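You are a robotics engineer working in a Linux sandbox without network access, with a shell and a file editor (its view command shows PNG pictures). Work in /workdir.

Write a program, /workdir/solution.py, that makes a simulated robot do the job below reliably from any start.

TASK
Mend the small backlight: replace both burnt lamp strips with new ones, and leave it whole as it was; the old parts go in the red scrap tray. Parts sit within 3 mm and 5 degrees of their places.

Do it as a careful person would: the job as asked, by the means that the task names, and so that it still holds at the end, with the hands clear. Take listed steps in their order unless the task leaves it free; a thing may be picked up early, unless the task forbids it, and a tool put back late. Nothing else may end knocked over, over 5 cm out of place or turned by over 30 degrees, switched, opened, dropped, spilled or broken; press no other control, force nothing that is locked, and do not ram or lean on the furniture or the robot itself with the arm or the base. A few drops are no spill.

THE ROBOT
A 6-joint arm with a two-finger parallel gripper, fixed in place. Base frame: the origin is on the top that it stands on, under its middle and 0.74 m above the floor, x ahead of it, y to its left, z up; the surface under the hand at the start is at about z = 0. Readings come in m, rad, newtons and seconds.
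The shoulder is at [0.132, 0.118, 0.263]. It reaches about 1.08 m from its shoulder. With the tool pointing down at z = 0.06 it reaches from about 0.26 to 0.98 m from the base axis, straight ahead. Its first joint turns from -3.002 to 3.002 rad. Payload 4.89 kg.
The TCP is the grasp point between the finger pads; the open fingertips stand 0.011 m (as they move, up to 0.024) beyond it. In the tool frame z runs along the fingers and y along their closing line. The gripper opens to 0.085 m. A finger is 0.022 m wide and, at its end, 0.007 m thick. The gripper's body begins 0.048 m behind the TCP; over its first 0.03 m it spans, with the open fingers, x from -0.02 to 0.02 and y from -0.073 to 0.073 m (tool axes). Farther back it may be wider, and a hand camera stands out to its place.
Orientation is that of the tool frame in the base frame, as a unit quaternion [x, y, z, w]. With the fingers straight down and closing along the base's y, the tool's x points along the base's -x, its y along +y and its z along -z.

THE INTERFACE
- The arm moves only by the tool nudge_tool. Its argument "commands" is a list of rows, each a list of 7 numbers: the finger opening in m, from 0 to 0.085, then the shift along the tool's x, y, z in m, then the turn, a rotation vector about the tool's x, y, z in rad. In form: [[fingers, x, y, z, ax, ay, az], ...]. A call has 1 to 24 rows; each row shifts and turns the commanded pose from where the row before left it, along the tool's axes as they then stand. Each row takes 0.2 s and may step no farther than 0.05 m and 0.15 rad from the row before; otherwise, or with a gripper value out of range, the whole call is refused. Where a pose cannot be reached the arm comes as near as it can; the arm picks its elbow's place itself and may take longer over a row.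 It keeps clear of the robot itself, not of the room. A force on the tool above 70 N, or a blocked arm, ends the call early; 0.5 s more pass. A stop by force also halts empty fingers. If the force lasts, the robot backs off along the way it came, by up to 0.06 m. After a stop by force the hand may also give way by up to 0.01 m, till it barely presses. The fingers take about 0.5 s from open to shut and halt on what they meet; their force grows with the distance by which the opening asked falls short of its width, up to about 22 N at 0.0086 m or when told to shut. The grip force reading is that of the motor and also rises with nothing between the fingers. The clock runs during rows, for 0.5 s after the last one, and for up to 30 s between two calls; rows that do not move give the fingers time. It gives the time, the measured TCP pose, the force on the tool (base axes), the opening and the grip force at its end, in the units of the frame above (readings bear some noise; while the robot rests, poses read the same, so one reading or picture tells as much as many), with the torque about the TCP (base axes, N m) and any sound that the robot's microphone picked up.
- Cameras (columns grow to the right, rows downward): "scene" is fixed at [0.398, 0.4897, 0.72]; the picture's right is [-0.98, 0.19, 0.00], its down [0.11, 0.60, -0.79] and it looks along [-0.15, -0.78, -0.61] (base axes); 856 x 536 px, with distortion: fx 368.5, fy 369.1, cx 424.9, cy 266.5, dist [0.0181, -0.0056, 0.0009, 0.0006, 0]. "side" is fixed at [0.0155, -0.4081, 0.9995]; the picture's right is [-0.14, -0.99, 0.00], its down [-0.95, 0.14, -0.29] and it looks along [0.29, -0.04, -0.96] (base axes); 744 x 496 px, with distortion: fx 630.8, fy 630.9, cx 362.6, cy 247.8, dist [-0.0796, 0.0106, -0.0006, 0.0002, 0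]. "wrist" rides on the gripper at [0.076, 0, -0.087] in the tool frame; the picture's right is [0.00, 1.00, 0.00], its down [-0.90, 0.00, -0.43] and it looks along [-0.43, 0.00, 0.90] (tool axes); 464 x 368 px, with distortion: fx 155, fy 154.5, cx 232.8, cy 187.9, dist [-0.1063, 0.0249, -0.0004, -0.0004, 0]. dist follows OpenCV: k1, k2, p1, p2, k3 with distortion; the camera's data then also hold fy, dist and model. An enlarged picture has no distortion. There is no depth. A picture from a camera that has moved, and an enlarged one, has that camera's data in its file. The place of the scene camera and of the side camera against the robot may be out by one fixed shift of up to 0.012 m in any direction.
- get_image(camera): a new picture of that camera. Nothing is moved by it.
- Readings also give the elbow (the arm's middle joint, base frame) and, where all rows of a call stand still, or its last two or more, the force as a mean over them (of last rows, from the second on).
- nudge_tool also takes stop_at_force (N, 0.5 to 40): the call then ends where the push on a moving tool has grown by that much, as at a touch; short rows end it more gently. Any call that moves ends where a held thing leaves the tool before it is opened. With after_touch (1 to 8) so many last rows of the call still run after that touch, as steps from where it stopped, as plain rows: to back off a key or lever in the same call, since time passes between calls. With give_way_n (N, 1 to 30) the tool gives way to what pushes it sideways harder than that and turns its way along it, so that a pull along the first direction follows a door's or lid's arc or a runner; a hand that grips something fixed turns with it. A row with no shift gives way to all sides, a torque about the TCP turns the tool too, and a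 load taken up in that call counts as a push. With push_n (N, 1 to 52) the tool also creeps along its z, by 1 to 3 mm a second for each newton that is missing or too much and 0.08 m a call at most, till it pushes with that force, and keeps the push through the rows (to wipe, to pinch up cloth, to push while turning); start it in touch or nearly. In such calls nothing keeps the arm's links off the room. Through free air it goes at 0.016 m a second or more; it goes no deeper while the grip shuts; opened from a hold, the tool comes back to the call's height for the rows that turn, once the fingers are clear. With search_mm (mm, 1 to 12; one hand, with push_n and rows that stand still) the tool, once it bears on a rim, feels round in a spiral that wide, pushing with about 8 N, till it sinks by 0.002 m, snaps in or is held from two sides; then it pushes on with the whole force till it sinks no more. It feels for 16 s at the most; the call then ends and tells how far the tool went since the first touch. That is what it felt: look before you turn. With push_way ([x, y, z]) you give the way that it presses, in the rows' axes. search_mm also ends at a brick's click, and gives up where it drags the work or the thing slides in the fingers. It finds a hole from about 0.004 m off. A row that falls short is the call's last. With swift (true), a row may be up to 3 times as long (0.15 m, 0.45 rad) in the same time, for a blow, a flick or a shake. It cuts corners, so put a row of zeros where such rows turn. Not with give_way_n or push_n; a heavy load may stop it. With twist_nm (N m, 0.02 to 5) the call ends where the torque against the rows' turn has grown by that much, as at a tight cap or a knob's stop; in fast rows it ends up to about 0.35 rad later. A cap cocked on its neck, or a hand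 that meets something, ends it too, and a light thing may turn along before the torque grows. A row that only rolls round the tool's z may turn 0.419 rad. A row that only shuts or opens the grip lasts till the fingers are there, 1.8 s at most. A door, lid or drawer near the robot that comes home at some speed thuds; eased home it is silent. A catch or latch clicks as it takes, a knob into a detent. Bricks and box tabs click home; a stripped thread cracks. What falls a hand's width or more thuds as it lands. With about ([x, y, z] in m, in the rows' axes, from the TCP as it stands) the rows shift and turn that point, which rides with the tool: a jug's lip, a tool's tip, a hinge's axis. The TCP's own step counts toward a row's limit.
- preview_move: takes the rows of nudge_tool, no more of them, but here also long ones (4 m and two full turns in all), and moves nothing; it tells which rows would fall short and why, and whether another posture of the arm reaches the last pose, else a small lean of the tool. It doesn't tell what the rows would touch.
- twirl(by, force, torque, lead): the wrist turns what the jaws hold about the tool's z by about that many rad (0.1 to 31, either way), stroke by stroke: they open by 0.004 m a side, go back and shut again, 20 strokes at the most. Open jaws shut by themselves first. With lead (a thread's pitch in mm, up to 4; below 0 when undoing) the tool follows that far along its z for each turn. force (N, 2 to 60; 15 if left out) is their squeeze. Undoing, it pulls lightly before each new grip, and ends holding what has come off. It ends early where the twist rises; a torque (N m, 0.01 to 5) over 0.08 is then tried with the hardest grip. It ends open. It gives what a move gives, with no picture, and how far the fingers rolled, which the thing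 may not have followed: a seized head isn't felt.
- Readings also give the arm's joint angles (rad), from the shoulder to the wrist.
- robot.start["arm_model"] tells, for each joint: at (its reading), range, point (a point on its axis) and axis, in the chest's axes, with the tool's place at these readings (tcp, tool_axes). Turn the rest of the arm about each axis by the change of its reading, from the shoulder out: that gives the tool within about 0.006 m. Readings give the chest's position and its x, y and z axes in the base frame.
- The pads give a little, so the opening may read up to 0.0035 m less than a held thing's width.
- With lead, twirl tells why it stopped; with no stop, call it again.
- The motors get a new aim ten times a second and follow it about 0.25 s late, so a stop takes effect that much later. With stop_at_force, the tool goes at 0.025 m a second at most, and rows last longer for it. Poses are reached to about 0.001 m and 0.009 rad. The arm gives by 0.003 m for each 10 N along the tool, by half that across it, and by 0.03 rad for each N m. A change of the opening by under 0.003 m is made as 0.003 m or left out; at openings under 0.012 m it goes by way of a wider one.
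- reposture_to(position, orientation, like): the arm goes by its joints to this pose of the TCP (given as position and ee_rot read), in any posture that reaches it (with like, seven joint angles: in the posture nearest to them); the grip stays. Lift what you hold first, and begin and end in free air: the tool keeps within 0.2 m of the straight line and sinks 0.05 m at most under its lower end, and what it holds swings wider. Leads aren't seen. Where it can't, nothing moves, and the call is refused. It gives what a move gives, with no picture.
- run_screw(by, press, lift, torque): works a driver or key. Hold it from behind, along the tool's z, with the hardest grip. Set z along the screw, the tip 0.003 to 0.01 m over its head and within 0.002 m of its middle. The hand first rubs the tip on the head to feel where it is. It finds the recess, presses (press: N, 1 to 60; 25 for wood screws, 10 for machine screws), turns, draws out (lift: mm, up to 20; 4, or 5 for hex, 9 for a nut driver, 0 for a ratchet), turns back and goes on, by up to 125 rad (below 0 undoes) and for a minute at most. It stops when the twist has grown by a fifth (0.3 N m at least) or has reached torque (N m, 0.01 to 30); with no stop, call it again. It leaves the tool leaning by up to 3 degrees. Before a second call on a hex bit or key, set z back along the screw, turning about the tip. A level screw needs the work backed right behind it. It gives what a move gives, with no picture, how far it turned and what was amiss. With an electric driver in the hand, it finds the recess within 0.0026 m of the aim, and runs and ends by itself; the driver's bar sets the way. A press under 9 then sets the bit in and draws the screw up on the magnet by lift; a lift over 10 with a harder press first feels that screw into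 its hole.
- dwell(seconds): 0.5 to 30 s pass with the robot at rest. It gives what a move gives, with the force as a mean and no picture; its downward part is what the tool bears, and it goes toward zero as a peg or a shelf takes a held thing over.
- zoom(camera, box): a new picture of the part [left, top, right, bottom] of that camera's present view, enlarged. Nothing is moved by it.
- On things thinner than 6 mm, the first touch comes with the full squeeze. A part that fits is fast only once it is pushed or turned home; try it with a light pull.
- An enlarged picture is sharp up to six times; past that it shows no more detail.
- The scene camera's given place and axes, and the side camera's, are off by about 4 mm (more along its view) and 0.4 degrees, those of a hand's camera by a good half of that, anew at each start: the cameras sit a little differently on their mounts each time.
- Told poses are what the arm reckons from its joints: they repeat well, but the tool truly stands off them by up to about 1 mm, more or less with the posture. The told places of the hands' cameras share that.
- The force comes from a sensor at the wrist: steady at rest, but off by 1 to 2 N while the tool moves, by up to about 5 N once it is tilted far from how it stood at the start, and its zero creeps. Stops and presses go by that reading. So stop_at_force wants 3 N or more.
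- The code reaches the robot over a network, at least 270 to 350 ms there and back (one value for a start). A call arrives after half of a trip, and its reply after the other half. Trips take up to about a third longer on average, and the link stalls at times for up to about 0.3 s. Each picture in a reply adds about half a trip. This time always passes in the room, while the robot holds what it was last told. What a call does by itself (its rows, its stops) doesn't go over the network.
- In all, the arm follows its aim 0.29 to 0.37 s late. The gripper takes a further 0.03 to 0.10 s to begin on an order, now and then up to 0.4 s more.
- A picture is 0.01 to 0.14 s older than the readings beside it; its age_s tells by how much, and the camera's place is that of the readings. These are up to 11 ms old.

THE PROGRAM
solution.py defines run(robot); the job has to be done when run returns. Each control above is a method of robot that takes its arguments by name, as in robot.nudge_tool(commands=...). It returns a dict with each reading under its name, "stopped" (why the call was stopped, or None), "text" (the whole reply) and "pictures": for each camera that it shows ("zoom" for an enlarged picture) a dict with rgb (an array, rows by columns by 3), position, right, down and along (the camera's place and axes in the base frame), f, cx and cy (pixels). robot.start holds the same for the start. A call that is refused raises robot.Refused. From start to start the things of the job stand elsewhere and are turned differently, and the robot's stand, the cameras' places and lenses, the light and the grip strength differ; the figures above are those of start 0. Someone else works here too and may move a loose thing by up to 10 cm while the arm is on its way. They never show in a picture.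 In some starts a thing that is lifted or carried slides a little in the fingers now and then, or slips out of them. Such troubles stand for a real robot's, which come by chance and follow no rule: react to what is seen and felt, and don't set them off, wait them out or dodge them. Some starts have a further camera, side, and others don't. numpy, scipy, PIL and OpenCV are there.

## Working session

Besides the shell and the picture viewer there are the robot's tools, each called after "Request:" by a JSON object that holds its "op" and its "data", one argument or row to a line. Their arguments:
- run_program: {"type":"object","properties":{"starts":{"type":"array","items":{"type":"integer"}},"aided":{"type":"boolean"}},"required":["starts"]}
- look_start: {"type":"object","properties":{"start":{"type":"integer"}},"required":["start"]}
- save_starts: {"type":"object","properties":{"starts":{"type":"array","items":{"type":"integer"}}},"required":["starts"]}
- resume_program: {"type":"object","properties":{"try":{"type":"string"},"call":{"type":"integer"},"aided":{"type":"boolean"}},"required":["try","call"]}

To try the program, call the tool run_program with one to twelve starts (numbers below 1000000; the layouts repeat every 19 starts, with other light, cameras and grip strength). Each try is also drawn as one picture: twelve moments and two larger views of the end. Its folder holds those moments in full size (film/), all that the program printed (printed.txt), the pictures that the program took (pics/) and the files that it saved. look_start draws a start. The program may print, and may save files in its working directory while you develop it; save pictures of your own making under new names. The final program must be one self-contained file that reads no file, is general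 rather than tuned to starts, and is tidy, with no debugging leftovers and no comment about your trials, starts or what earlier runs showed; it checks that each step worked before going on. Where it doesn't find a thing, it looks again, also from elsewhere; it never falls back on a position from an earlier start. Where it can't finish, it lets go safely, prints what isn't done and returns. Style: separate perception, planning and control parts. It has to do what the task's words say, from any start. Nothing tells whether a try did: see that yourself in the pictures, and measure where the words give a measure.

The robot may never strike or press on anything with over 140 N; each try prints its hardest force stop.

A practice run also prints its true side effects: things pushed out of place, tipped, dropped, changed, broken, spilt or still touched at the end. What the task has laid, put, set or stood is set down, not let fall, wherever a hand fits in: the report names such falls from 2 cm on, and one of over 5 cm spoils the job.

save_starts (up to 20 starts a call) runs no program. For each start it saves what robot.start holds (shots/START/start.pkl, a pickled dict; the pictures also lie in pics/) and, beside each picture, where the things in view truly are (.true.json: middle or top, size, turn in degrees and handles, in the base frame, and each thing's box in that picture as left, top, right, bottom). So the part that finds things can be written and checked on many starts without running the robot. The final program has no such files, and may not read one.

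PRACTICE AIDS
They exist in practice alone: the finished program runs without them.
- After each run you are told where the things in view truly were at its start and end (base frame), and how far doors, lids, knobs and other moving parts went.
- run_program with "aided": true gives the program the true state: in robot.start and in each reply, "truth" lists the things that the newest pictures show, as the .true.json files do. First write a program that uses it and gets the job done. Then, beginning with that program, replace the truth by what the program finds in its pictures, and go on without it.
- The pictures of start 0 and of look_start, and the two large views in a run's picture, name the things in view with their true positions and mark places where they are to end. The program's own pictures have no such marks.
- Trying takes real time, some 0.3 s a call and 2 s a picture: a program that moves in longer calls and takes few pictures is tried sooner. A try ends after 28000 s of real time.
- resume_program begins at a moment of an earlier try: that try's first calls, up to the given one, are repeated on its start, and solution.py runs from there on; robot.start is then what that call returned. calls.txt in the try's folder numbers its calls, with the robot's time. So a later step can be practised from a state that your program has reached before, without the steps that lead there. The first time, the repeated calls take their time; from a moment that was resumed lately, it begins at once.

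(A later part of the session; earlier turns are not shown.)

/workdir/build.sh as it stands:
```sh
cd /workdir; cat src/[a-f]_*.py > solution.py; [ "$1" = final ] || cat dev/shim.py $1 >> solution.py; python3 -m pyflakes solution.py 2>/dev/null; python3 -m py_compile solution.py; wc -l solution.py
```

```bash
cd /workdir && cat src/f_job.py; echo ------; cat dev/shim.py; echo -----; cat dev/inject.py; ls dev tmp
```

```text
# ======================================================================
# The job
# ======================================================================

TRIES = 10


class Job:
    """The repair from the first look to the last."""

    def __init__(self, robot):
        self.robot, self.arm = robot, Arm(robot)
        self.camera = Camera(robot, self.arm)
        self.scene = self.planner = self.lookout = self.handler = None
        self.to_do = ["find the backlight"]

    def adopt(self, board):
        self.scene = Scene(levelled(board))
        self.planner = Planner(self.scene, self.arm)
        self.lookout = Lookout(self.camera, self.planner)
        self.handler = Handler(self.lookout)

    def board_guesses(self):
        """Yields likely poses of the job board: from the first pictures, then with the arm elsewhere."""
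        arm, pictures = self.arm, self.robot.start["pictures"]
        if arm.frame[2, 3] < HIGH_UP:
            arm.move_to(shifted(arm.frame, Z * (HIGH_UP - arm.frame[2, 3])))
        for bearing in (-60, -20, 20, None):
            matches = [match_looks(BOARD_LOOKS, View(picture), np.array([0.25, 0]), 0.7, np.arange(0, 360, 4) * DEG, 8 * MM)
                       for picture in pictures.values()]
            yield from (frame for score, frame in sorted(matches, key=lambda match: -match[0]) if score > 0.55)
            if bearing is not None:
                outward = heading(bearing * DEG)
                goal = frame_from(arm.kinematics.pivot + 0.38 * outward + 0.45 * Z, -outward, -Z)
                arm.move(sweep(arm.frame, goal, arm.kinematics.pivot, 0))
                pictures = {name: self.robot.get_image(camera=name)["pictures"][name] for name in pictures}

    def survey(self):
        """Find the backlight and tell its burnt strips from the good ones; returns the strips and pegs."""
        for guess in self.board_guesses():
            try:
                self.adopt(guess)
                score, board, view = self.lookout.overview(BOARD_LOOKS, guess, 0.05, 6)
                if score < 0.6:
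                    continue
                self.adopt(board)
                scorches = [scorch(board @ seat, view) for seat in STRIP_SEATS]
                kinds = [BURNT_STRIP if rank >= 2 else NEW_STRIP for rank in np.argsort(np.argsort(scorches))]
                strips = [self.scene.add(kind, seat, self.scene.pan) for kind, seat in zip(kinds, STRIP_SEATS)]
                pegs = [self.scene.add(PEG, seat, self.scene.pan) for seat in PEG_SEATS]
                if np.diff(sorted(scorches))[1] > 0.2 and self.lookout.calibrate() > 0.65:
                    self.scene.settle()
                    return strips, pegs
            except Trouble:
                continue
        raise Trouble("the backlight with its two burnt strips cannot be found")

    def find_spares(self):
        spares, centre = [], (self.scene.board @ SPARES_PLACE)[:3, 3]
        for reach in (0.2, 0.33):
            for frame in self.lookout.search(NEW_STRIP, centre, reach):
                spares.append(self.scene.add(NEW_STRIP, frame))
                if len(spares) == 2:
                    return spares
        raise Trouble("two new strips cannot be found")

    def find_lost_things(self):
        for fixture in (self.scene.pan, self.scene.tray, self.scene.block):
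            if fixture.lost:
                self.lookout.find_fixture(fixture)
        for part in self.scene.parts:
            if part.lost:
                self.lookout.find_part(part)

    def next_move(self, parts, target):
        """One of the parts, where to take it next, and how; a part that lies badly goes by way of a stop."""
        stops = [target] + self.scene.stops(parts[0].kind)
        for gap_needed, stop, part in itertools.product((PAD_GAP, -PAD_GAP), stops, parts):
            plan = first_of(self.planner.transfer(part, stop, gap_needed, margin) for margin in (15 * MM, 2 * MM))
            if plan and part.kind is PEG and stop is stops[-1]:
                stop = self.planner.turning_place(PEG, stop, stops[:-1])
            if plan:
                return part, stop, plan
        parts[0].lost = True
        raise Trouble(f"there is no way to take a {parts[0].kind.name}")

    def bring(self, parts, target):
        """Get one of the parts to a target, whatever moves or slips meanwhile; returns that part."""
        trouble = Trouble("a part could not be turned the right way up")
        for _ in range(TRIES):
            self.find_lost_things()
            if target.fixture is self.scene.tray and self.scene.in_tray(parts[0]):
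                return parts[0]
            try:
                part, stop, plan = self.next_move(parts, target)
                self.handler.take(part, *plan)
                self.handler.leave(stop)
                if stop is target:
                    return part
                parts = [part]
            except Trouble as latest:
                trouble = latest
                self.handler.get_clear()
        raise trouble

    def keep_scrapped(self, strip):
        """Look at a scrapped strip once more, and put it back if it is no longer in the tray."""
        for _ in range(3):
            if self.lookout.revisit(strip) and self.scene.in_tray(strip):
                return
            self.bring([strip], self.scene.scrap())
        raise Trouble("a burnt strip is not seen in the tray")

    def mend(self):
        strips, pegs = self.survey()
        scene, slots = self.scene, [slot for slot, strip in enumerate(strips) if strip.kind is BURNT_STRIP]
        self.to_do = [f"{step} of strip {slot + 1}" for slot in slots for step in
                      ("take out the peg", "scrap the burnt one", "plug in the new one", "put back the peg")]
        self.to_do.append("make sure that the burnt strips have stayed in the tray")
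        spares = self.find_spares()
        for slot in slots:
            for parts, target in (([pegs[slot]], scene.parking()), ([strips[slot]], scene.scrap()),
                                  (spares, scene.socket(slot)), ([pegs[slot]], scene.peg_hole(slot))):
                parts.remove(self.bring(parts, target))
                self.to_do.pop(0)
        for slot in slots:
            self.keep_scrapped(strips[slot])
        self.to_do.pop(0)

    def withdraw(self):
        if self.handler:
            self.handler.get_clear()
        self.arm.opening = FULLY_OPEN
        self.arm.move_to(shifted(self.arm.frame, Z * max(0.2 - self.arm.frame[2, 3], 0)))


def run(robot):
    job = Job(robot)
    for stage in (job.mend, job.withdraw):
        try:
            stage()
        except (Trouble, robot.Refused) as trouble:
            print(f"Stopped: {trouble}.")
    print("Not done: " + "; ".join(job.to_do) + "." if job.to_do else "The backlight is mended.")
------


# ---------------- development shim ----------------
import pickle, time as _time, traceback as _tb
np.set_printoptions(precision=1, suppress=True, linewidth=220)
_out = open('log.txt', 'w', buffering=1); _S = dict(clock=0, n=0, views=0, fits=[], job=None, truth=[], prev=0, t0=_time.time())
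def _log(*a): print(f"{_S['clock']:6.1f} #{_S['n']:<3d}", *a, file=_out)
def _fr(F):
    j = _S['job']; B = inverse(j.scene.board) @ F if j and j.scene else F
    return f"[{B[0,3]*1e3:.1f} {B[1,3]*1e3:.1f} {B[2,3]*1e3:.1f} | yaw {yaw_of(B)/DEG:.1f} pitch {-np.arcsin(B[2,0])/DEG:.1f} roll {np.arctan2(B[2,1],B[2,2])/DEG:.1f}]"
class _Robot:
    def __init__(s, r): s.r = r; s.start = r.start; s.Refused = r.Refused
    def __getattr__(s, name):
        def call(**kw):
            _S['n'] += 1
            try: r = getattr(s.r, name)(**kw)
            except s.r.Refused as e: _log('REFUSED', name, str(e)[:200]); raise
            _S['clock'] = r.get('clock', _S['clock'])
            if r.get('truth'): _S['truth'] = r['truth']
            if name == 'preview_move':
                if 'every row is in reach' not in r['text']: _log('  preview:', r['text'][:160].replace('\n', ' '))
            elif name == 'nudge_tool':
                T = pose(r['position'], Rotation.from_quat(r['ee_rot']).as_matrix())
                ex = [k[:40] for k in r if 'reach' in k]
                _log(f"  mv{len(kw['commands'])} g{kw['commands'][0][0]*1e3:.0f} f{kw.get('stop_at_force','-')}", _fr(T @ spin(X, np.pi)), 'F', np.array(r.get('mean force', r['contact_force'])), f"w{r['width']*1e3:.1f}/{r.get('gripper_force',0):.0f}", r.get('heard', ''), (r['stopped'] or '')[:70], *ex)
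            return r
        return call
_vi = View.__init__
def _view_init(s, p):
    _vi(s, p); s.pic = dict(p); s.pic['rgb'] = cv2.imencode('.png', p['rgb'])[1]; s.pic = {k: v for k, v in s.pic.items()}
View.__init__ = _view_init
def _solids(sh): return None if sh is None else [(s.corners, s.colour, s.spacing) for s in sh.solids]
def _record(tag, shape, guesses, views, prior, score, frame, reaches=None):
    k = len(_S['fits']); _S['fits'].append(tag)
    name = next((x.name for x in (NEW_STRIP, BURNT_STRIP, PEG) if x.shape is shape), f'fixture{len(shape.solids)}')
    pickle.dump(dict(name=name, shape=_solids(shape), guesses=guesses, prior=prior, score=score, frame=frame, reaches=reaches,
                     views=[(v.pic, v.frame, _solids(v.blinds)) for v in views], truth=_S['truth']), open(f'fit{k:03d}.pkl', 'wb'))
    d = departure(guesses[0], frame); t = ''
    c = carry(frame, (0, 0, 7 * MM if name == 'peg' else 2 * MM))
    near = [np.array(x['centre']) - c for x in _S['truth'] if 'centre' in x and x['name'].split()[-1] == name.split()[-1]]
    if near: t = f"truth-est {min(near, key=np.linalg.norm)*1e3}"
    _log(f' fit{k:03d} {tag} {name} n{len(guesses)} like {score:.2f}', _fr(frame), 'moved', d[:3] * 1e3, d[3:] / DEG, t)
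_bf = best_fit
def best_fit(shape, guesses, views, prior, *a):
    score, frame = _bf(shape, guesses, views, prior, *a); _record('', shape, guesses, views, prior, score, frame, a); return score, frame
_cal = calibrate
def calibrate(shape, guess, views):
    frame, slip = _cal(shape, guess, views); _log('slip', slip[:3] * 1e3, slip[3:] * 1e3, 'pan', frame[:3, 3] * 1e3, yaw_of(frame) / DEG)
    _record('cal', shape, [guess], views, None, likeness(shape, frame, views), frame); return frame, slip
def _trace(owner, name, show=lambda a, r: ''):
    f = getattr(owner, name) if owner else globals()[name]
    def g(*a, **k):
        t = _time.process_time()
        try: r = f(*a, **k)
        except Trouble as e: _log(f'{name} TROUBLE', e); raise
        _log(name, show(a, r), f'cpu{_time.process_time()-t:.1f}'); return r
    setattr(owner, name, g) if owner else globals().__setitem__(name, g)
_trace(None, 'match_looks', lambda a, r: (round(float(r[0]), 2), None if r[1] is None else (r[1][:2, 3] * 1e3, round(yaw_of(r[1]) / DEG))))
_trace(None, 'sightings', lambda a, r: [_fr(x).split(' pitch')[0] for x in r[:6]])
_trace(Planner, 'transfer', lambda a, r: (a[1].kind.name, a[2].fixture.kind.name, len(a[2].places), r and (round(r[0].cost, 2), r[0].width, _fr(r[1] @ spin(X, np.pi)))))
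_trace(Planner, 'placement', lambda a, r: r and _fr(a[3].fixture.frame @ r[0]))
_trace(Handler, 'take'); _trace(Handler, 'leave'); _trace(Handler, 'lower', lambda a, r: (r, _fr(a[2] @ spin(X, np.pi)))); _trace(Handler, 'get_clear'); _trace(Handler, 'press_home')
_trace(Lookout, 'find_part'); _trace(Lookout, 'find_fixture'); _trace(Lookout, 'look_from')
_trace(Job, 'bring', lambda a, r: f'DONE {r.kind.name} -> {a[2].fixture.kind.name} real {_time.time()-_S["t0"]:.0f}')
_sc = scorch
def scorch(seat, view):
    r = _sc(seat, view); _log(f'scorch {r:.2f}'); return r
_ji = Job.__init__
def _job_init(s, robot): _ji(s, robot); _S['job'] = s
Job.__init__ = _job_init
_run = run
def run(robot):
    try: _run(_Robot(robot))
    except Exception: _log(_tb.format_exc()); print('CRASH', _tb.format_exc()[-600:])
    _log('END real', round(_time.time() - _S['t0']))
-----


# ---------------- development fault injection ----------------
import zlib as _z
_I = dict(takes=0, done=0, fired=set(), rng=None)
_lu = Handler.line_up
def _line_up(s, target):
    if _I['rng'] is None: _I['rng'] = np.random.default_rng(_z.crc32(_S['job'].robot.start['pictures']['scene']['rgb'].tobytes()))
    step = 9 - len(_S['job'].to_do); rng = _I['rng']
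    if step in DROP_STEPS and step not in _I['fired']:
        _I['fired'].add(step)
        plan = s.planner.placement(s.part, s.grip, target, 0, 0)
        if plan:
            way = plan[1]; n = max(1, int(len(way) * rng.uniform(0.25, 0.85))); s.arm.move(way[:n])
            _log('INJECT drop', s.part.kind.name, _fr(s.part.frame)); s.arm.set_fingers(s.grip.opening); s.arm.set_fingers(0)
            raise Trouble('injected slip')
    if step in SHIFT_STEPS and step not in _I['fired']:
        _I['fired'].add(step); f = target.fixture
        f.put(shifted(f.frame, 0.07 * heading(rng.uniform(0, 6.28))) @ spin(Z, rng.uniform(-.3, .3))); _log('INJECT shift', f.kind.name, _fr(f.frame))
    return _lu(s, target)
Handler.line_up = _line_up
_ct = Arm.creep_to
def _creep(s, goal, force):
    step = 9 - len(_S['job'].to_do)
    if step in WEAK_STEPS and force in (PLUG_FORCE, GUIDE_FORCE):
        _log('INJECT weak push'); return _ct(s, goal, 3) if force == GUIDE_FORCE else None
    return _ct(s, goal, force)
Arm.creep_to = _creep
DROP_STEPS, SHIFT_STEPS, WEAK_STEPS = (0, 1, 2, 3), (4, 5), (7,)
dev:
e1.py
e2.py
e3.py
e4.py
e5.py
e6.py
e7.py
inject.py
kin.py
lib0.py
lib1.py
mock.py
p0_base.py
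probe.py
see.py
shim.py
solid.py

tmp:
all_scene.png
all_side.png
ba.py
e1.py
ed.py
ev.sh
fitlib.py
l1.txt
l2.txt
lg.sh
ls.py
ly2.py
ly3.py
lying.py
m.png
meas.pkl
meas.py
meas2.pkl
meas2.py
meas3.py
mk.sh
mock
mock1.txt
mock10.txt
mock11.txt
mock12.txt
mock14.txt
mock17.txt
mock3.txt
mock4.txt
mock6.txt
mock8.txt
mock9.txt
mont.py
ortho.py
pegtest.py
refit.py
sl.sh
src_v1
src_v2
t1.py
t2.py
t3.py
t4.py
t5.py
t6.py
t7.py
t_board.py
t_find.py
t_hand.py
tr.sh
tri.py
```

```bash
cd /workdir && rm -rf tmp/src_v3 && cp -r src tmp/src_v3 && sh build.sh && cat tmp/tr.sh tmp/sl.sh tmp/ev.sh tmp/ed.py; nproc
```

```text
1774 solution.py
# terse story of a run
grep "INJECT\|TROUBLE\|bring DONE\|transfer.*0\.0[0-9]\|find_\|press_home\|lower (.*False\|REFUSED\|Traceback" runs/$1/log.txt | awk -v a=${2:-0} -v b=${3:-99999} '{n=substr($2,2)+0} n>=a&&n<=b' | sed 's/np.float64//; s/0000000000[0-9]*//; s/  */ /g; s/yaw //; s/pitch //; s/roll //; s/ cpu.*//; s/^ *[0-9.]* //; s/TROUBLE/!!/; s/the arm did not arrive (stopped in //; s/on the tool changed.*//' | cut -c1-130
# slice of a log: run from-call to-call
awk -v a=$2 -v b=$3 '{n=substr($2,2)+0; if(n>=a&&n<=b) print}' runs/$1/log.txt | sed 's/  */ /g; s/pitch //; s/roll //; s/yaw //; s/truth-est/t/; s/np.float64//; s/ cpu[0-9.]*//' | cut -c1-${W:-170}
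# events only
for d in "$@"; do echo "== $d"; grep -v "preview:\|   mv[0-9]\| look_from \|scorch\| take  \| leave  \|placement\|lower (True\|lower (np.True" $d/log.txt | grep -v "fit[0-9]* .* n1 like \(0.[6-9]\|1\.\)" | sed 's/np.float64//; s/0000000000[0-9]*//; s/  */ /g' | cut -c1-${W:-190}; done
def sub(f,*pairs):
    p=f'/workdir/src/{f}.py' if '/' not in f else f; s=open(p).read()
    for a,b in zip(pairs[::2],pairs[1::2]):
        assert s.count(a)==1,(f,s.count(a),a)
        s=s.replace(a,b)
    open(p,'w').write(s)
def between(f,a,b,new):
    p=f'/workdir/src/{f}.py'; s=open(p).read(); assert s.count(a)==1,(a,s.count(a)); i=s.index(a); j=len(s) if b is None else s.index(b,i+1)
    open(p,'w').write(s[:i]+new+s[j:])
2
```

Request:
{"op": "run_program", "data": {
  "starts": [96,100,102,103,108,110,114,129,137,151,163,175],
  "aided": true
}}

```text
start 96: the program ran to its end; ended at 598 s after 429 calls; force stops 0; side effects: none; picture: runs/017_start96/film.png
truly, at the start (base frame, m): white lamp strip middle [0.292, -0.125, 0.01], turned 104.0 degrees; spacer peg middle [0.136, -0.37, 0.03], turned -90.0 degrees; white lamp strip middle [0.192, -0.47, 0.025], turned -90.0 degrees; spacer peg middle [0.136, -0.47, 0.03], turned -90.0 degrees; white lamp strip middle [0.217, -0.25, 0.022], turned -90.0 degrees; spacer peg middle [0.136, -0.57, 0.03], turned -90.0 degrees; white lamp strip middle [0.192, -0.67, 0.025], turned -90.0 degrees; spacer peg middle [0.136, -0.67, 0.03], turned -90.0 degrees; burnt lamp strip middle [0.192, -0.37, 0.025], turned -90.0 degrees; burnt lamp strip middle [0.192, -0.57, 0.025], turned -90.0 degrees; scrap tray top [0.192, -0.825, 0.012], turned -90.0 degrees; backlight pan middle [0.192, -0.52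, 0.017], turned -90.0 degrees; grey job board middle [0.192, -0.525, 0.01], turned -90.0 degrees
truly, at the end (base frame, m): white lamp strip middle [0.192, -0.522, 0.023], turned -59.0 degrees; spacer peg middle [0.136, -0.37, 0.029], turned -88.0 degrees; white lamp strip middle [0.192, -0.47, 0.025], turned -90.0 degrees; spacer peg middle [0.136, -0.47, 0.03], turned -90.0 degrees; white lamp strip middle [0.192, -0.37, 0.025], turned -90.0 degrees; spacer peg middle [0.08, -0.25, 0.027], turned -151.0 degrees; white lamp strip middle [0.192, -0.67, 0.025], turned -90.0 degrees; spacer peg middle [0.136, -0.67, 0.03], turned -90.0 degrees; burnt lamp strip middle [0.206, -0.844, 0.022], turned -90.0 degrees; burnt lamp strip middle [0.179, -0.807, 0.022], turned -90.0 degrees; scrap tray top [0.192, -0.825, 0.012], turned -90.0 degrees; backlight pan middle [0.192, -0.52, 0.017], turned -90.0 degrees; grey job board middle [0.192, -0.525, 0.01], turned -90.0 degrees; leaflet middle [0.481, -0.583, 0.133], turned -89.0 degrees; red scrap tray middle [0.192, -0.825, 0.021], turned -90.0 degrees
truly, parts that move: brown mailer right lid wing turns from 90 (shut) to 0 (open) degrees: 0 at the start, 0 to 0 on the way, 0 at the end
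Stopped: a new strip cannot be found.
Not done: plug in the new one of strip 3; put back the peg of strip 3; make sure that the burnt strips have stayed in the tray.

start 100: the program ran to its end; ended at 347 s after 226 calls; force stops 0; side effects: none; picture: runs/017_start100/film.png
truly, at the start (base frame, m): white lamp strip middle [0.344, -0.108, 0.018], turned 92.0 degrees; spacer peg middle [0.236, -0.32, 0.03], turned -90.0 degrees; white lamp strip middle [0.292, -0.42, 0.025], turned -90.0 degrees; spacer peg middle [0.236, -0.42, 0.03], turned -90.0 degrees; white lamp strip middle [0.317, -0.2, 0.022], turned -90.0 degrees; spacer peg middle [0.236, -0.52, 0.03], turned -90.0 degrees; white lamp strip middle [0.292, -0.62, 0.025], turned -90.0 degrees; spacer peg middle [0.236, -0.62, 0.03], turned -90.0 degrees; burnt lamp strip middle [0.292, -0.32, 0.025], turned -90.0 degrees; burnt lamp strip middle [0.292, -0.52, 0.025], turned -90.0 degrees; scrap tray top [0.292, -0.775, 0.012], turned -90.0 degrees; backlight pan middle [0.292, -0.47, 0.017], turned -90.0 degrees; red scrap tray middle [0.292, -0.775, 0.021], turned -90.0 degrees; grey job board middle [0.292, -0.475, 0.01], turned -90.0 degrees
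truly, at the end (base frame, m): white lamp strip middle [0.292, -0.52, 0.025], turned -90.0 degrees; spacer peg middle [0.236, -0.32, 0.029], turned -103.0 degrees; white lamp strip middle [0.292, -0.42, 0.025], turned -90.0 degrees; spacer peg middle [0.236, -0.42, 0.03], turned -90.0 degrees; white lamp strip middle [0.292, -0.32, 0.025], turned -90.0 degrees; spacer peg middle [0.236, -0.52, 0.03], turned -105.0 degrees; white lamp strip middle [0.292, -0.62, 0.025], turned -90.0 degrees; spacer peg middle [0.236, -0.62, 0.03], turned -90.0 degrees; burnt lamp strip middle [0.305, -0.794, 0.022], turned -89.0 degrees; burnt lamp strip middle [0.279, -0.757, 0.022], turned -90.0 degrees; scrap tray top [0.292, -0.775, 0.012], turned -90.0 degrees; red scrap tray middle [0.292, -0.775, 0.021], turned -90.0 degrees; backlight pan middle [0.292, -0.47, 0.017], turned -90.0 degrees; grey job board middle [0.292, -0.475, 0.01], turned -90.0 degrees; leaflet middle [0.57, -0.48, 0.133], turned -92.0 degrees
The backlight is mended.

start 102: the program ran to its end; ended at 347 s after 223 calls; force stops 0; side effects: none; picture: runs/017_start102/film.png
truly, at the start (base frame, m): white lamp strip middle [0.317, -0.14, 0.022], turned -90.0 degrees; spacer peg middle [0.236, -0.32, 0.03], turned -90.0 degrees; white lamp strip middle [0.292, -0.42, 0.025], turned -90.0 degrees; spacer peg middle [0.236, -0.42, 0.03], turned -90.0 degrees; white lamp strip middle [0.317, -0.2, 0.022], turned -90.0 degrees; spacer peg middle [0.236, -0.52, 0.03], turned -90.0 degrees; white lamp strip middle [0.292, -0.62, 0.025], turned -90.0 degrees; spacer peg middle [0.236, -0.62, 0.03], turned -90.0 degrees; burnt lamp strip middle [0.292, -0.32, 0.025], turned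 -90.0 degrees; burnt lamp strip middle [0.292, -0.52, 0.025], turned -90.0 degrees; scrap tray top [0.292, -0.775, 0.012], turned -90.0 degrees; backlight pan middle [0.292, -0.47, 0.017], turned -90.0 degrees; grey job board middle [0.292, -0.475, 0.01], turned -90.0 degrees
truly, at the end (base frame, m): white lamp strip middle [0.292, -0.52, 0.025], turned -90.0 degrees; spacer peg middle [0.236, -0.32, 0.029], turned -101.0 degrees; white lamp strip middle [0.292, -0.42, 0.025], turned -90.0 degrees; spacer peg middle [0.236, -0.42, 0.03], turned -90.0 degrees; white lamp strip middle [0.292, -0.32, 0.025], turned -90.0 degrees; spacer peg middle [0.236, -0.52, 0.029], turned -104.0 degrees; white lamp strip middle [0.292, -0.62, 0.025], turned -90.0 degrees; spacer peg middle [0.236, -0.62, 0.03], turned -90.0 degrees; burnt lamp strip middle [0.306, -0.794, 0.022], turned -90.0 degrees; burnt lamp strip middle [0.28, -0.757, 0.022], turned -90.0 degrees; scrap tray top [0.292, -0.775, 0.012], turned -90.0 degrees; red scrap tray middle [0.292, -0.775, 0.021], turned -90.0 degrees; backlight pan middle [0.292, -0.47, 0.017], turned -90.0 degrees; grey job board middle [0.292, -0.475, 0.01], turned -90.0 degrees
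The backlight is mended.

start 103: the program ran to its end; ended at 343 s after 224 calls; force stops 0; side effects: none; picture: runs/017_start103/film.png
truly, at the start (base frame, m): white lamp strip middle [0.863, -0.315, 0.01], turned -163.0 degrees; spacer peg middle [0.63, -0.236, 0.03], turned 180.0 degrees; white lamp strip middle [0.53, -0.292, 0.025], turned 180.0 degrees; spacer peg middle [0.53, -0.236, 0.03], turned 180.0 degrees; white lamp strip middle [0.75, -0.317, 0.022], turned 180.0 degrees; spacer peg middle [0.43, -0.236, 0.03], turned 180.0 degrees; white lamp strip middle [0.33, -0.292, 0.025], turned 180.0 degrees; spacer peg middle [0.33, -0.236, 0.03], turned 180.0 degrees; burnt lamp strip middle [0.63, -0.292, 0.025], turned 180.0 degrees; burnt lamp strip middle [0.43, -0.292, 0.025], turned 180.0 degrees; scrap tray top [0.175, -0.292, 0.012], turned 180.0 degrees
truly, at the end (base frame, m): white lamp strip middle [0.63, -0.292, 0.025], turned 180.0 degrees; spacer peg middle [0.63, -0.236, 0.029], turned -179.0 degrees; white lamp strip middle [0.53, -0.292, 0.025], turned 180.0 degrees; spacer peg middle [0.53, -0.236, 0.03], turned 180.0 degrees; white lamp strip middle [0.43, -0.292, 0.025], turned 180.0 degrees; spacer peg middle [0.43, -0.236, 0.03], turned -179.0 degrees; white lamp strip middle [0.33, -0.292, 0.025], turned 180.0 degrees; spacer peg middle [0.33, -0.236, 0.03], turned 180.0 degrees; burnt lamp strip middle [0.194, -0.307, 0.022], turned 180.0 degrees; burnt lamp strip middle [0.166, -0.306, 0.022], turned -180.0 degrees; scrap tray top [0.175, -0.292, 0.012], turned 180.0 degrees; red scrap tray middle [0.175, -0.292, 0.021], turned 180.0 degrees; backlight pan middle [0.48, -0.292, 0.017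], turned 180.0 degrees; grey job board middle [0.475, -0.292, 0.01], turned 180.0 degrees; leaflet middle [0.514, -0.554, 0.133], turned 176.0 degrees
The backlight is mended.

start 108: the program ran to its end; ended at 373 s after 243 calls; force stops 0; side effects: none; picture: runs/017_start108/film.png
truly, at the start (base frame, m): white lamp strip middle [0.343, -0.141, 0.014], turned 50.0 degrees; spacer peg middle [0.236, -0.37, 0.03], turned -90.0 degrees; white lamp strip middle [0.292, -0.47, 0.025], turned -90.0 degrees; spacer peg middle [0.236, -0.47, 0.03], turned -90.0 degrees; white lamp strip middle [0.317, -0.25, 0.022], turned -90.0 degrees; spacer peg middle [0.236, -0.57, 0.03], turned -90.0 degrees; white lamp strip middle [0.292, -0.67, 0.025], turned -90.0 degrees; spacer peg middle [0.236, -0.67, 0.03], turned -90.0 degrees; burnt lamp strip middle [0.292, -0.37, 0.025], turned -90.0 degrees; burnt lamp strip middle [0.292, -0.57, 0.025], turned -90.0 degrees; scrap tray top [0.292, -0.825, 0.012], turned -90.0 degrees; leaflet middle [0.583, -0.583, 0.133], turned -91.0 degrees; backlight pan middle [0.292, -0.52, 0.017], turned -90.0 degrees; grey job board middle [0.292, -0.525, 0.01], turned -90.0 degrees
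truly, at the end (base frame, m): white lamp strip middle [0.292, -0.57, 0.025], turned -90.0 degrees; spacer peg middle [0.236, -0.37, 0.029], turned -144.0 degrees; white lamp strip middle [0.292, -0.47, 0.025], turned -90.0 degrees; spacer peg middle [0.236, -0.47, 0.03], turned -90.0 degrees; white lamp strip middle [0.292, -0.37, 0.025], turned -90.0 degrees; spacer peg middle [0.236, -0.57, 0.029], turned -121.0 degrees; white lamp strip middle [0.292, -0.67, 0.025], turned -90.0 degrees; spacer peg middle [0.236, -0.67, 0.03], turned -90.0 degrees; burnt lamp strip middle [0.307, -0.843, 0.022], turned -90.0 degrees; burnt lamp strip middle [0.281, -0.808, 0.022], turned -90.0 degrees; scrap tray top [0.292, -0.825, 0.012], turned -90.0 degrees; red scrap tray middle [0.292, -0.825, 0.021], turned -90.0 degrees; backlight pan middle [0.292, -0.52, 0.017], turned -90.0 degrees; grey job board middle [0.292, -0.525, 0.01], turned -90.0 degrees; leaflet middle [0.583, -0.583, 0.133], turned -91.0 degrees
truly, parts that move: brown mailer right inner wall turns from 90 (shut) to 0 (open) degrees: 0 at the start, 0 to 0 on the way, 0 at the end
The backlight is mended.

start 110: the program ran to its end; ended at 366 s after 233 calls; force stops 0; side effects: none; picture: runs/017_start110/film.png
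truly, at the start (base frame, m): white lamp strip middle [0.398, -0.16, 0.018], turned 122.0 degrees; spacer peg middle [0.236, -0.37, 0.03], turned -90.0 degrees; white lamp strip middle [0.292, -0.47, 0.025], turned -90.0 degrees; spacer peg middle [0.236, -0.47, 0.03], turned -90.0 degrees; white lamp strip middle [0.317, -0.25, 0.022], turned -90.0 degrees; spacer peg middle [0.236, -0.57, 0.03], turned -90.0 degrees; white lamp strip middle [0.292, -0.67, 0.025], turned -90.0 degrees; spacer peg middle [0.236, -0.67, 0.03], turned -90.0 degrees; burnt lamp strip middle [0.292, -0.37, 0.025], turned -90.0 degrees; burnt lamp strip middle [0.292, -0.57, 0.025], turned -90.0 degrees; scrap tray top [0.292, -0.825, 0.012], turned -90.0 degrees; backlight pan middle [0.292, -0.52, 0.017], turned -90.0 degrees; grey job board middle [0.292, -0.525, 0.01], turned -90.0 degrees
truly, at the end (base frame, m): white lamp strip middle [0.292, -0.57, 0.025], turned -90.0 degrees; spacer peg middle [0.236, -0.37, 0.029], turned -146.0 degrees; white lamp strip middle [0.292, -0.47, 0.025], turned -90.0 degrees; spacer peg middle [0.236, -0.47, 0.03], turned -90.0 degrees; white lamp strip middle [0.292, -0.37, 0.025], turned -90.0 degrees; spacer peg middle [0.236, -0.57, 0.03], turned -120.0 degrees; white lamp strip middle [0.292, -0.67, 0.025], turned -90.0 degrees; spacer peg middle [0.236, -0.67, 0.03], turned -90.0 degrees; burnt lamp strip middle [0.306, -0.843, 0.022], turned -90.0 degrees; burnt lamp strip middle [0.281, -0.807, 0.022], turned -90.0 degrees; scrap tray top [0.292, -0.825, 0.012], turned -90.0 degrees; red scrap tray middle [0.292, -0.825, 0.021], turned -90.0 degrees; backlight pan middle [0.292, -0.52, 0.017], turned -90.0 degrees; grey job board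 middle [0.292, -0.525, 0.01], turned -90.0 degrees; leaflet middle [0.565, -0.507, 0.133], turned -87.0 degrees
The backlight is mended.

start 114: the program ran to its end; ended at 362 s after 234 calls; force stops 0; side effects: none; picture: runs/017_start114/film.png
truly, at the start (base frame, m): white lamp strip middle [0.401, -0.163, 0.018], turned 55.0 degrees; spacer peg middle [0.236, -0.37, 0.03], turned -90.0 degrees; white lamp strip middle [0.292, -0.47, 0.025], turned -90.0 degrees; spacer peg middle [0.236, -0.47, 0.03], turned -90.0 degrees; white lamp strip middle [0.317, -0.25, 0.022], turned -90.0 degrees; spacer peg middle [0.236, -0.57, 0.03], turned -90.0 degrees; white lamp strip middle [0.292, -0.67, 0.025], turned -90.0 degrees; spacer peg middle [0.236, -0.67, 0.03], turned -90.0 degrees; burnt lamp strip middle [0.292, -0.37, 0.025], turned -90.0 degrees; burnt lamp strip middle [0.292, -0.57, 0.025], turned -90.0 degrees; scrap tray top [0.292, -0.825, 0.012], turned -90.0 degrees; backlight pan middle [0.292, -0.52, 0.017], turned -90.0 degrees; grey job board middle [0.292, -0.525, 0.01], turned -90.0 degrees; red scrap tray middle [0.292, -0.825, 0.021], turned -90.0 degrees
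truly, at the end (base frame, m): white lamp strip middle [0.292, -0.57, 0.025], turned -90.0 degrees; spacer peg middle [0.236, -0.37, 0.029], turned -120.0 degrees; white lamp strip middle [0.292, -0.47, 0.025], turned -90.0 degrees; spacer peg middle [0.236, -0.47, 0.03], turned -90.0 degrees; white lamp strip middle [0.292, -0.37, 0.025], turned -90.0 degrees; spacer peg middle [0.236, -0.57, 0.029], turned -121.0 degrees; white lamp strip middle [0.292, -0.67, 0.025], turned -90.0 degrees; spacer peg middle [0.236, -0.67, 0.03], turned -90.0 degrees; burnt lamp strip middle [0.306, -0.843, 0.022], turned -90.0 degrees; burnt lamp strip middle [0.279, -0.807, 0.022], turned -90.0 degrees; scrap tray top [0.292, -0.825, 0.012], turned -90.0 degrees; red scrap tray middle [0.292, -0.825, 0.021], turned -90.0 degrees; backlight pan middle [0.292, -0.52, 0.017], turned -90.0 degrees; grey job board middle [0.292, -0.525, 0.01], turned -90.0 degrees; leaflet middle [0.556, -0.575, 0.133], turned -90.0 degrees
The backlight is mended.

start 129: the program ran to its end; ended at 362 s after 233 calls; force stops 0; side effects: none; picture: runs/017_start129/film.png
truly, at the start (base frame, m): white lamp strip middle [0.398, -0.16, 0.018], turned 122.0 degrees; spacer peg middle [0.236, -0.37, 0.03], turned -90.0 degrees; white lamp strip middle [0.292, -0.47, 0.025], turned -90.0 degrees; spacer peg middle [0.236, -0.47, 0.03], turned -90.0 degrees; white lamp strip middle [0.317, -0.25, 0.022], turned -90.0 degrees; spacer peg middle [0.236, -0.57, 0.03], turned -90.0 degrees; white lamp strip middle [0.292, -0.67, 0.025], turned -90.0 degrees; spacer peg middle [0.236, -0.67, 0.03], turned -90.0 degrees; burnt lamp strip middle [0.292, -0.37, 0.025],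 turned -90.0 degrees; burnt lamp strip middle [0.292, -0.57, 0.025], turned -90.0 degrees; scrap tray top [0.292, -0.825, 0.012], turned -90.0 degrees; backlight pan middle [0.292, -0.52, 0.017], turned -90.0 degrees; leaflet middle [0.564, -0.507, 0.133], turned -87.0 degrees; grey job board middle [0.292, -0.525, 0.01], turned -90.0 degrees
truly, at the end (base frame, m): white lamp strip middle [0.292, -0.37, 0.025], turned -90.0 degrees; spacer peg middle [0.236, -0.37, 0.029], turned -121.0 degrees; white lamp strip middle [0.292, -0.47, 0.025], turned -90.0 degrees; spacer peg middle [0.236, -0.47, 0.03], turned -90.0 degrees; white lamp strip middle [0.292, -0.57, 0.025], turned -90.0 degrees; spacer peg middle [0.236, -0.57, 0.029], turned -122.0 degrees; white lamp strip middle [0.292, -0.67, 0.025], turned -90.0 degrees; spacer peg middle [0.236, -0.67, 0.03], turned -90.0 degrees; burnt lamp strip middle [0.306, -0.844, 0.022], turned -90.0 degrees; burnt lamp strip middle [0.28, -0.807, 0.022], turned -90.0 degrees; scrap tray top [0.292, -0.825, 0.012], turned -90.0 degrees; red scrap tray middle [0.292, -0.825, 0.021], turned -90.0 degrees; backlight pan middle [0.292, -0.52, 0.017], turned -90.0 degrees; grey job board middle [0.292, -0.525, 0.01], turned -90.0 degrees; leaflet middle [0.564, -0.507, 0.133], turned -87.0 degrees
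The backlight is mended.

start 137: the program ran to its end; ended at 110 s after 37 calls; force stops 0; side effects: none; picture: runs/017_start137/film.png
truly, at the start (base frame, m): white lamp strip middle [0.856, -0.319, 0.015], turned 130.0 degrees; spacer peg middle [0.63, -0.236, 0.03], turned 180.0 degrees; white lamp strip middle [0.53, -0.292, 0.025], turned 180.0 degrees; spacer peg middle [0.53, -0.236, 0.03], turned 180.0 degrees; white lamp strip middle [0.75, -0.317, 0.022], turned 180.0 degrees; spacer peg middle [0.43, -0.236, 0.03], turned 180.0 degrees; white lamp strip middle [0.33, -0.292, 0.025], turned 180.0 degrees; spacer peg middle [0.33, -0.236, 0.03], turned 180.0 degrees; burnt lamp strip middle [0.63, -0.292, 0.025], turned 180.0 degrees; burnt lamp strip middle [0.43, -0.292, 0.025], turned 180.0 degrees; scrap tray top [0.175, -0.292, 0.012], turned 180.0 degrees; backlight pan middle [0.48, -0.292, 0.017], turned 180.0 degrees; grey job board middle [0.475, -0.292, 0.01], turned 180.0 degrees
truly, at the end (base frame, m): white lamp strip middle [0.856, -0.319, 0.015], turned 130.0 degrees; spacer peg middle [0.63, -0.236, 0.03], turned 180.0 degrees; white lamp strip middle [0.53, -0.292, 0.025], turned 180.0 degrees; spacer peg middle [0.53, -0.236, 0.03], turned 180.0 degrees; white lamp strip middle [0.75, -0.317, 0.022], turned 180.0 degrees; spacer peg middle [0.43, -0.236, 0.03], turned 180.0 degrees; white lamp strip middle [0.33, -0.292, 0.025], turned 180.0 degrees; spacer peg middle [0.33, -0.236, 0.03], turned 180.0 degrees; burnt lamp strip middle [0.63, -0.292, 0.025], turned 180.0 degrees; burnt lamp strip middle [0.43, -0.292, 0.025], turned 180.0 degrees; scrap tray top [0.175, -0.292, 0.012], turned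 180.0 degrees; grey job board middle [0.475, -0.292, 0.01], turned 180.0 degrees; backlight pan middle [0.48, -0.292, 0.017], turned 180.0 degrees
Stopped: a peg cannot be found.
Stopped: the arm did not arrive (it fell short).
Not done: take out the peg of strip 1; scrap the burnt one of strip 1; plug in the new one of strip 1; put back the peg of strip 1; take out the peg of strip 3; scrap the burnt one of strip 3; plug in the new one of strip 3; put back the peg of strip 3; make sure that the burnt strips have stayed in the tray.

start 151: the program ran to its end; ended at 353 s after 241 calls; force stops 0; side effects: none; picture: runs/017_start151/film.png
truly, at the start (base frame, m): white lamp strip middle [0.317, -0.19, 0.022], turned -90.0 degrees; spacer peg middle [0.236, -0.37, 0.03], turned -90.0 degrees; white lamp strip middle [0.292, -0.47, 0.025], turned -90.0 degrees; spacer peg middle [0.236, -0.47, 0.03], turned -90.0 degrees; white lamp strip middle [0.317, -0.25, 0.022], turned -90.0 degrees; spacer peg middle [0.236, -0.57, 0.03], turned -90.0 degrees; white lamp strip middle [0.292, -0.67, 0.025], turned -90.0 degrees; spacer peg middle [0.236, -0.67, 0.03], turned -90.0 degrees; burnt lamp strip middle [0.292, -0.37, 0.025], turned -90.0 degrees; burnt lamp strip middle [0.292, -0.57, 0.025], turned -90.0 degrees; scrap tray top [0.292, -0.825, 0.012], turned -90.0 degrees; backlight pan middle [0.292, -0.52, 0.017], turned -90.0 degrees; grey job board middle [0.292, -0.525, 0.01], turned -90.0 degrees; leaflet middle [0.554, -0.612, 0.133], turned -93.0 degrees
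truly, at the end (base frame, m): white lamp strip middle [0.292, -0.57, 0.025], turned -90.0 degrees; spacer peg middle [0.236, -0.37, 0.029], turned -146.0 degrees; white lamp strip middle [0.292, -0.47, 0.025], turned -90.0 degrees; spacer peg middle [0.236, -0.47, 0.03], turned -90.0 degrees; white lamp strip middle [0.292, -0.37, 0.025], turned -90.0 degrees; spacer peg middle [0.236, -0.57, 0.029], turned -120.0 degrees; white lamp strip middle [0.292, -0.67, 0.025], turned -90.0 degrees; spacer peg middle [0.236, -0.67, 0.03], turned -90.0 degrees; burnt lamp strip middle [0.306, -0.843, 0.022], turned -89.0 degrees; burnt lamp strip middle [0.279, -0.807, 0.022], turned -90.0 degrees; scrap tray top [0.292, -0.825, 0.012], turned -90.0 degrees; red scrap tray middle [0.292, -0.825, 0.021], turned -90.0 degrees; backlight pan middle [0.292, -0.52, 0.017], turned -90.0 degrees; grey job board middle [0.292, -0.525, 0.01], turned -90.0 degrees; leaflet middle [0.554, -0.612, 0.133], turned -93.0 degrees
The backlight is mended.

start 163: the program ran to its end; ended at 427 s after 286 calls; force stops 0; side effects: none; picture: runs/017_start163/film.png
truly, at the start (base frame, m): white lamp strip middle [0.331, -0.22, 0.022], turned 100.0 degrees; spacer peg middle [0.236, -0.37, 0.03], turned -90.0 degrees; white lamp strip middle [0.292, -0.47, 0.025], turned -90.0 degrees; spacer peg middle [0.236, -0.47, 0.03], turned -90.0 degrees; white lamp strip middle [0.317, -0.25, 0.022], turned -90.0 degrees; spacer peg middle [0.236, -0.57, 0.03], turned -90.0 degrees; white lamp strip middle [0.292, -0.67, 0.025], turned -90.0 degrees; spacer peg middle [0.236, -0.67, 0.03], turned -90.0 degrees; burnt lamp strip middle [0.292, -0.37, 0.025],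 turned -90.0 degrees; burnt lamp strip middle [0.292, -0.57, 0.025], turned -90.0 degrees; scrap tray top [0.292, -0.825, 0.012], turned -90.0 degrees; backlight pan middle [0.292, -0.52, 0.017], turned -90.0 degrees; grey job board middle [0.292, -0.525, 0.01], turned -90.0 degrees; leaflet middle [0.566, -0.577, 0.133], turned -91.0 degrees
truly, at the end (base frame, m): white lamp strip middle [0.292, -0.57, 0.025], turned -90.0 degrees; spacer peg middle [0.236, -0.37, 0.029], turned -121.0 degrees; white lamp strip middle [0.292, -0.47, 0.025], turned -90.0 degrees; spacer peg middle [0.236, -0.47, 0.03], turned -90.0 degrees; white lamp strip middle [0.292, -0.37, 0.025], turned -90.0 degrees; spacer peg middle [0.236, -0.57, 0.029], turned -120.0 degrees; white lamp strip middle [0.292, -0.67, 0.025], turned -90.0 degrees; spacer peg middle [0.236, -0.67, 0.03], turned -90.0 degrees; burnt lamp strip middle [0.306, -0.843, 0.022], turned -90.0 degrees; burnt lamp strip middle [0.28, -0.807, 0.022], turned -90.0 degrees; scrap tray top [0.292, -0.825, 0.012], turned -90.0 degrees; red scrap tray middle [0.292, -0.825, 0.021], turned -90.0 degrees; backlight pan middle [0.292, -0.52, 0.017], turned -90.0 degrees; grey job board middle [0.292, -0.525, 0.01], turned -90.0 degrees; leaflet middle [0.566, -0.577, 0.133], turned -91.0 degrees
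The backlight is mended.

start 175: the program ran to its end; ended at 380 s after 242 calls; force stops 0; side effects: none; picture: runs/017_start175/film.png
truly, at the start (base frame, m): white lamp strip middle [0.856, -0.319, 0.015], turned 130.0 degrees; spacer peg middle [0.63, -0.236, 0.03], turned 180.0 degrees; white lamp strip middle [0.53, -0.292, 0.025], turned 180.0 degrees; spacer peg middle [0.53, -0.236, 0.03], turned 180.0 degrees; white lamp strip middle [0.75, -0.317, 0.022], turned 180.0 degrees; spacer peg middle [0.43, -0.236, 0.03], turned 180.0 degrees; white lamp strip middle [0.33, -0.292, 0.025], turned 180.0 degrees; spacer peg middle [0.33, -0.236, 0.03], turned 180.0 degrees; burnt lamp strip middle [0.63, -0.292, 0.025], turned 180.0 degrees; burnt lamp strip middle [0.43, -0.292, 0.025], turned 180.0 degrees; scrap tray top [0.175, -0.292, 0.012], turned 180.0 degrees; backlight pan middle [0.48, -0.292, 0.017], turned 180.0 degrees; grey job board middle [0.475, -0.292, 0.01], turned 180.0 degrees; red scrap tray middle [0.175, -0.292, 0.021], turned 180.0 degrees; leaflet middle [0.404, -0.576, 0.133], turned 178.0 degrees
truly, at the end (base frame, m): white lamp strip middle [0.43, -0.292, 0.025], turned 180.0 degrees; spacer peg middle [0.63, -0.236, 0.029], turned 179.0 degrees; white lamp strip middle [0.53, -0.292, 0.025], turned 180.0 degrees; spacer peg middle [0.53, -0.236, 0.03], turned 180.0 degrees; white lamp strip middle [0.63, -0.292, 0.025], turned -180.0 degrees; spacer peg middle [0.43, -0.236, 0.029], turned -154.0 degrees; white lamp strip middle [0.33, -0.292, 0.025], turned 180.0 degrees; spacer peg middle [0.33, -0.236, 0.03], turned 180.0 degrees; burnt lamp strip middle [0.192, -0.306, 0.022],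 turned 180.0 degrees; burnt lamp strip middle [0.167, -0.305, 0.021], turned 180.0 degrees; scrap tray top [0.175, -0.292, 0.012], turned 180.0 degrees; red scrap tray middle [0.175, -0.292, 0.021], turned 180.0 degrees; backlight pan middle [0.48, -0.292, 0.017], turned 180.0 degrees; grey job board middle [0.475, -0.292, 0.01], turned 180.0 degrees; leaflet middle [0.404, -0.576, 0.133], turned 178.0 degrees
The backlight is mended.
```

```bash
cd /workdir; sh tmp/sl.sh 017_start137 14 99 | cut -c1-200
```

```text
 25.6 #14 mv14 g85 f- [-54.0 -34.6 126.2 | -15.8 0.1 -0.2] F [ 0.2 -0.2 0.3] w85.1/0 
 25.6 #14 look_from
 25.6 #16 slip [-0.6 0.1 -0.7] [ 3.1 -1.2 -0.6] pan [ 479.5 -291.9 0. ] -179.89909990686425
 25.6 #16 fit000 cal fixture94 n1 like 0.90 [2.5 -3.1 0.0 | -0.9 0.0 -0.0] moved [ 2.5 -3.1 0. ] [-0. 0. -0.9] 
 31.5 #18 mv12 g85 f- [-270.3 88.9 201.4 | -75.1 -0.2 -0.0] F [-0.1 0.3 0.4] w85.1/0 
 31.5 #18 look_from
 31.5 #19 sightings ['[-270.0 24.9 20.0 | -90.1', '[-368.4 32.8 20.0 | yaw -138.1', '[-140.8 -5.8 20.0 | yaw -84.1', '[-330.0 29.0 20.0 | yaw -90.1', '[-128.4 -145.2 20.0
 31.5 #20 fit001 new strip n96 like 0.98 [-269.9 25.7 20.6 | -90.0 -0.2 -0.2] moved [ 4.5 0.8 10.6] [-0.2 -0.2 0.1] t [ 0.6 0.1 -0.6]
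 31.5 #21 fit002 new strip n96 like 0.93 [-375.4 28.0 14.4 | -139.4 7.0 5.2] moved [10.6 2.3 4.4] [ 5.2 6.9 -1.6] t [ 0.8 0.2 -1.4]
 31.5 #22 fit003 new strip n96 like 0.31 [-149.3 -0.4 38.2 | -83.7 1.7 130.2] moved [ -2.4 -11.9 28.2] [130.2 1.4 -1.7] t [ -0.3 -0.9 -11.9]
 31.5 #23 fit004 new strip n96 like 0.31 [-335.3 34.7 -2.5 | -91.1 3.8 -143.3] moved [ -0.2 -2.3 -12.5] [-143.2 2.9 4.3] t [42.4 7.1 19.1]
 43.1 #25 mv8 g85 f- [-250.0 74.4 134.1 | -46.2 10.4 -10.6] F [-0.7 -0.3 0.2] w85.1/0 
 43.1 #25 look_from
 48.6 #28 mv16 g85 f- [-296.7 88.5 138.8 | -134.9 15.1 -0.1] F [-0.6 0.1 0. ] w85.1/0 
 48.6 #28 look_from
 48.6 #29 fit005 new strip n97 like 0.99 [-269.8 25.4 20.3 | -90.0 0.1 0.2] moved [ 0.3 0.1 -0.3] [ 0.4 0.2 -0.1] t [ 0.7 -0.2 -0.3]
 56.3 #31 mv10 g85 f- [-317.7 49.5 132.7 | -90.1 15.1 -0.3] F [-0.5 -0.3 0.6] w85.1/0 
 56.3 #31 look_from
 62.6 #34 mv16 g85 f- [-345.0 96.6 131.0 | -179.8 15.2 0.1] F [-0.2 0.8 0.5] w85.1/0 
 62.6 #34 look_from
 62.6 #35 fit006 new strip n97 like 0.97 [-375.5 28.0 14.1 | -139.3 6.8 5.7] moved [ 0.1 -0.1 -0.3] [ 0.6 -0.1 0.1] t [ 0.6 0.2 -1.1]
 62.6 #35 transfer ('peg', 'peg block', 48, None)
 62.6 #35 transfer ('peg', 'peg block', 48, None)
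 62.6 #35 transfer ('peg', 'peg block', 48, None)
 62.6 #35 transfer ('peg', 'peg block', 48, None)
 62.6 #35 transfer ('peg', 'backlight', 96, None)
 62.6 #35 transfer ('peg', 'backlight', 96, None)
 62.6 #35 transfer ('peg', 'backlight', 36, None)
 62.6 #35 transfer ('peg', 'backlight', 36, None)
 62.6 #35 transfer ('peg', 'peg block', 48, None)
 62.6 #35 transfer ('peg', 'peg block', 48, None)
 62.6 #35 transfer ('peg', 'peg block', 48, None)
 62.6 #35 transfer ('peg', 'peg block', 48, None)
 62.6 #35 transfer ('peg', 'backlight', 96, None)
 62.6 #35 transfer ('peg', 'backlight', 96, None)
 62.6 #35 transfer ('peg', 'backlight', 36, None)
 62.6 #35 transfer ('peg', 'backlight', 36, None)
 95.1 #36 mv4 g85 f- [-343.7 95.8 150.6 | -179.9 15.1 -0.1] F [ 0.1 0.6 -0.7] w85.1/0 
 95.1 #36 get_clear
 95.1 #36 look_from TROUBLE there is no way to a viewpoint
 95.1 #36 look_from TROUBLE there is no way to a viewpoint
 95.1 #36 look_from TROUBLE there is no way to a viewpoint
 95.1 #36 look_from TROUBLE there is no way to a viewpoint
 95.1 #36 look_from TROUBLE there is no way to a viewpoint
 95.1 #36 look_from TROUBLE there is no way to a viewpoint
 95.1 #36 look_from TROUBLE there is no way to a viewpoint
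 95.1 #36 look_from TROUBLE there is no way to a viewpoint
 95.1 #36 find_part TROUBLE a peg cannot be found
 95.1 #36 bring TROUBLE a peg cannot be found
 109.7 #37 mv4 g85 f- [-343.7 95.8 150.6 | -179.9 15.1 -0.1] F [ 0. 0.6 -0.7] w85.1/0 out of reach, approached as far as the a
 109.7 #37 get_clear TROUBLE the arm did not arrive (it fell short)
 109.7 #37 END real 278
```

```bash
cd /workdir && for s in 96 100 102 103 108 110 114 129 151 163 175; do echo "== $s"; grep -c . runs/017_start$s/log.txt >/dev/null; sh tmp/tr.sh 017_start$s | grep -v "bring DONE\|transfer"; done; sh tmp/tr.sh 017_start96 | tail -30
```

```text
== 96
#230 lower (np.False_, '[-147.4 -47.5 50.0 | -105.1 -14.9 0.0]')
#329 take !! a new strip has been moved
#336 take !! a new strip is not where it was expected
#382 look_from !! there is no way to a viewpoint
#382 look_from !! there is no way to a viewpoint
#413 look_from !! there is no way to a viewpoint
#413 look_from !! there is no way to a viewpoint
#427 find_part !! a new strip cannot be found
#427 bring !! a new strip cannot be found
== 100
== 102
== 103
== 108
#198 press_home
#219 lower (np.False_, '[51.7 -54.2 49.2 | -119.9 -15.2 0.0]')
== 110
#209 lower (np.False_, '[51.2 -54.1 51.0 | -120.0 -15.1 0.0]')
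== 114
#210 lower (np.False_, '[50.9 -54.4 49.7 | -120.0 -15.0 0.0]')
== 129
#209 lower (np.False_, '[52.1 -54.0 49.8 | -120.0 -14.4 -0.0]')
== 151
#96 lower (np.False_, '[-149.1 -0.1 47.3 | -90.1 -0.2 0.3]')
#128 lower (np.False_, '[-148.8 -54.4 49.3 | -120.2 -14.7 0.1]')
== 163
#173 take !! a new strip is not where it was expected
#187 find_part
== 175
#53 lower (np.False_, '[-270.9 -111.3 45.9 | -90.0 0.1 0.1]')
#218 lower (np.False_, '[48.9 -55.9 48.8 | -90.1 -0.3 0.1]')
#139 transfer ('peg', 'peg block', 48, (0.35, 0.013, '[-150.0 -46.9 49.6 | -90.0 -45.0 -0.0]'))
#159 bring DONE peg -> peg block real 294
#161 transfer ('burnt strip', 'scrap tray', 144, ((0.24), 0.018, '[-149.8 0.3 47.3 | -90.0 -0.0 -0.0]'))
#180 bring DONE burnt strip -> scrap tray real 336
#182 transfer ('new strip', 'backlight', 1, ((0.32), 0.018, '[-270.1 30.7 46.2 | -90.2 -14.8 0.2]'))
#203 bring DONE new strip -> backlight real 382
#214 transfer ('peg', 'backlight', 24, ((0.57), 0.013, '[-261.9 -107.1 47.3 | -149.7 -15.0 0.0]'))
#230 lower (np.False_, '[-147.4 -47.5 50.0 | -105.1 -14.9 0.0]')
#244 bring DONE peg -> backlight real 478
#259 transfer ('peg', 'peg block', 48, ((0.57), 0.013, '[50.2 -47.5 49.6 | -90.1 -15.0 0.0]'))
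#279 bring DONE peg -> peg block real 528
#281 transfer ('burnt strip', 'scrap tray', 144, ((0.24), 0.018, '[50.4 -0.3 47.3 | -90.1 -0.0 0.0]'))
#300 bring DONE burnt strip -> scrap tray real 571
#302 transfer ('new strip', 'backlight', 96, ((1.46), 0.0032, '[-384.2 103.1 40.2 | -166.0 -44.7 0.3]'))
#325 transfer ('new strip', 'backlight', 96, ((0.48), 0.022, '[9.3 0.1 44.1 | -178.5 -18.5 -0.7]'))
#329 take !! a new strip has been moved
#332 transfer ('new strip', 'backlight', 96, ((1.02), 0.022, '[16.5 -0.1 41.4 | -178.9 -38.8 -1.0]'))
#336 take !! a new strip is not where it was expected
#382 look_from !! there is no way to a viewpoint
#382 look_from !! there is no way to a viewpoint
#413 look_from !! there is no way to a viewpoint
#413 look_from !! there is no way to a viewpoint
#427 find_part !! a new strip cannot be found
#427 bring !! a new strip cannot be found
```

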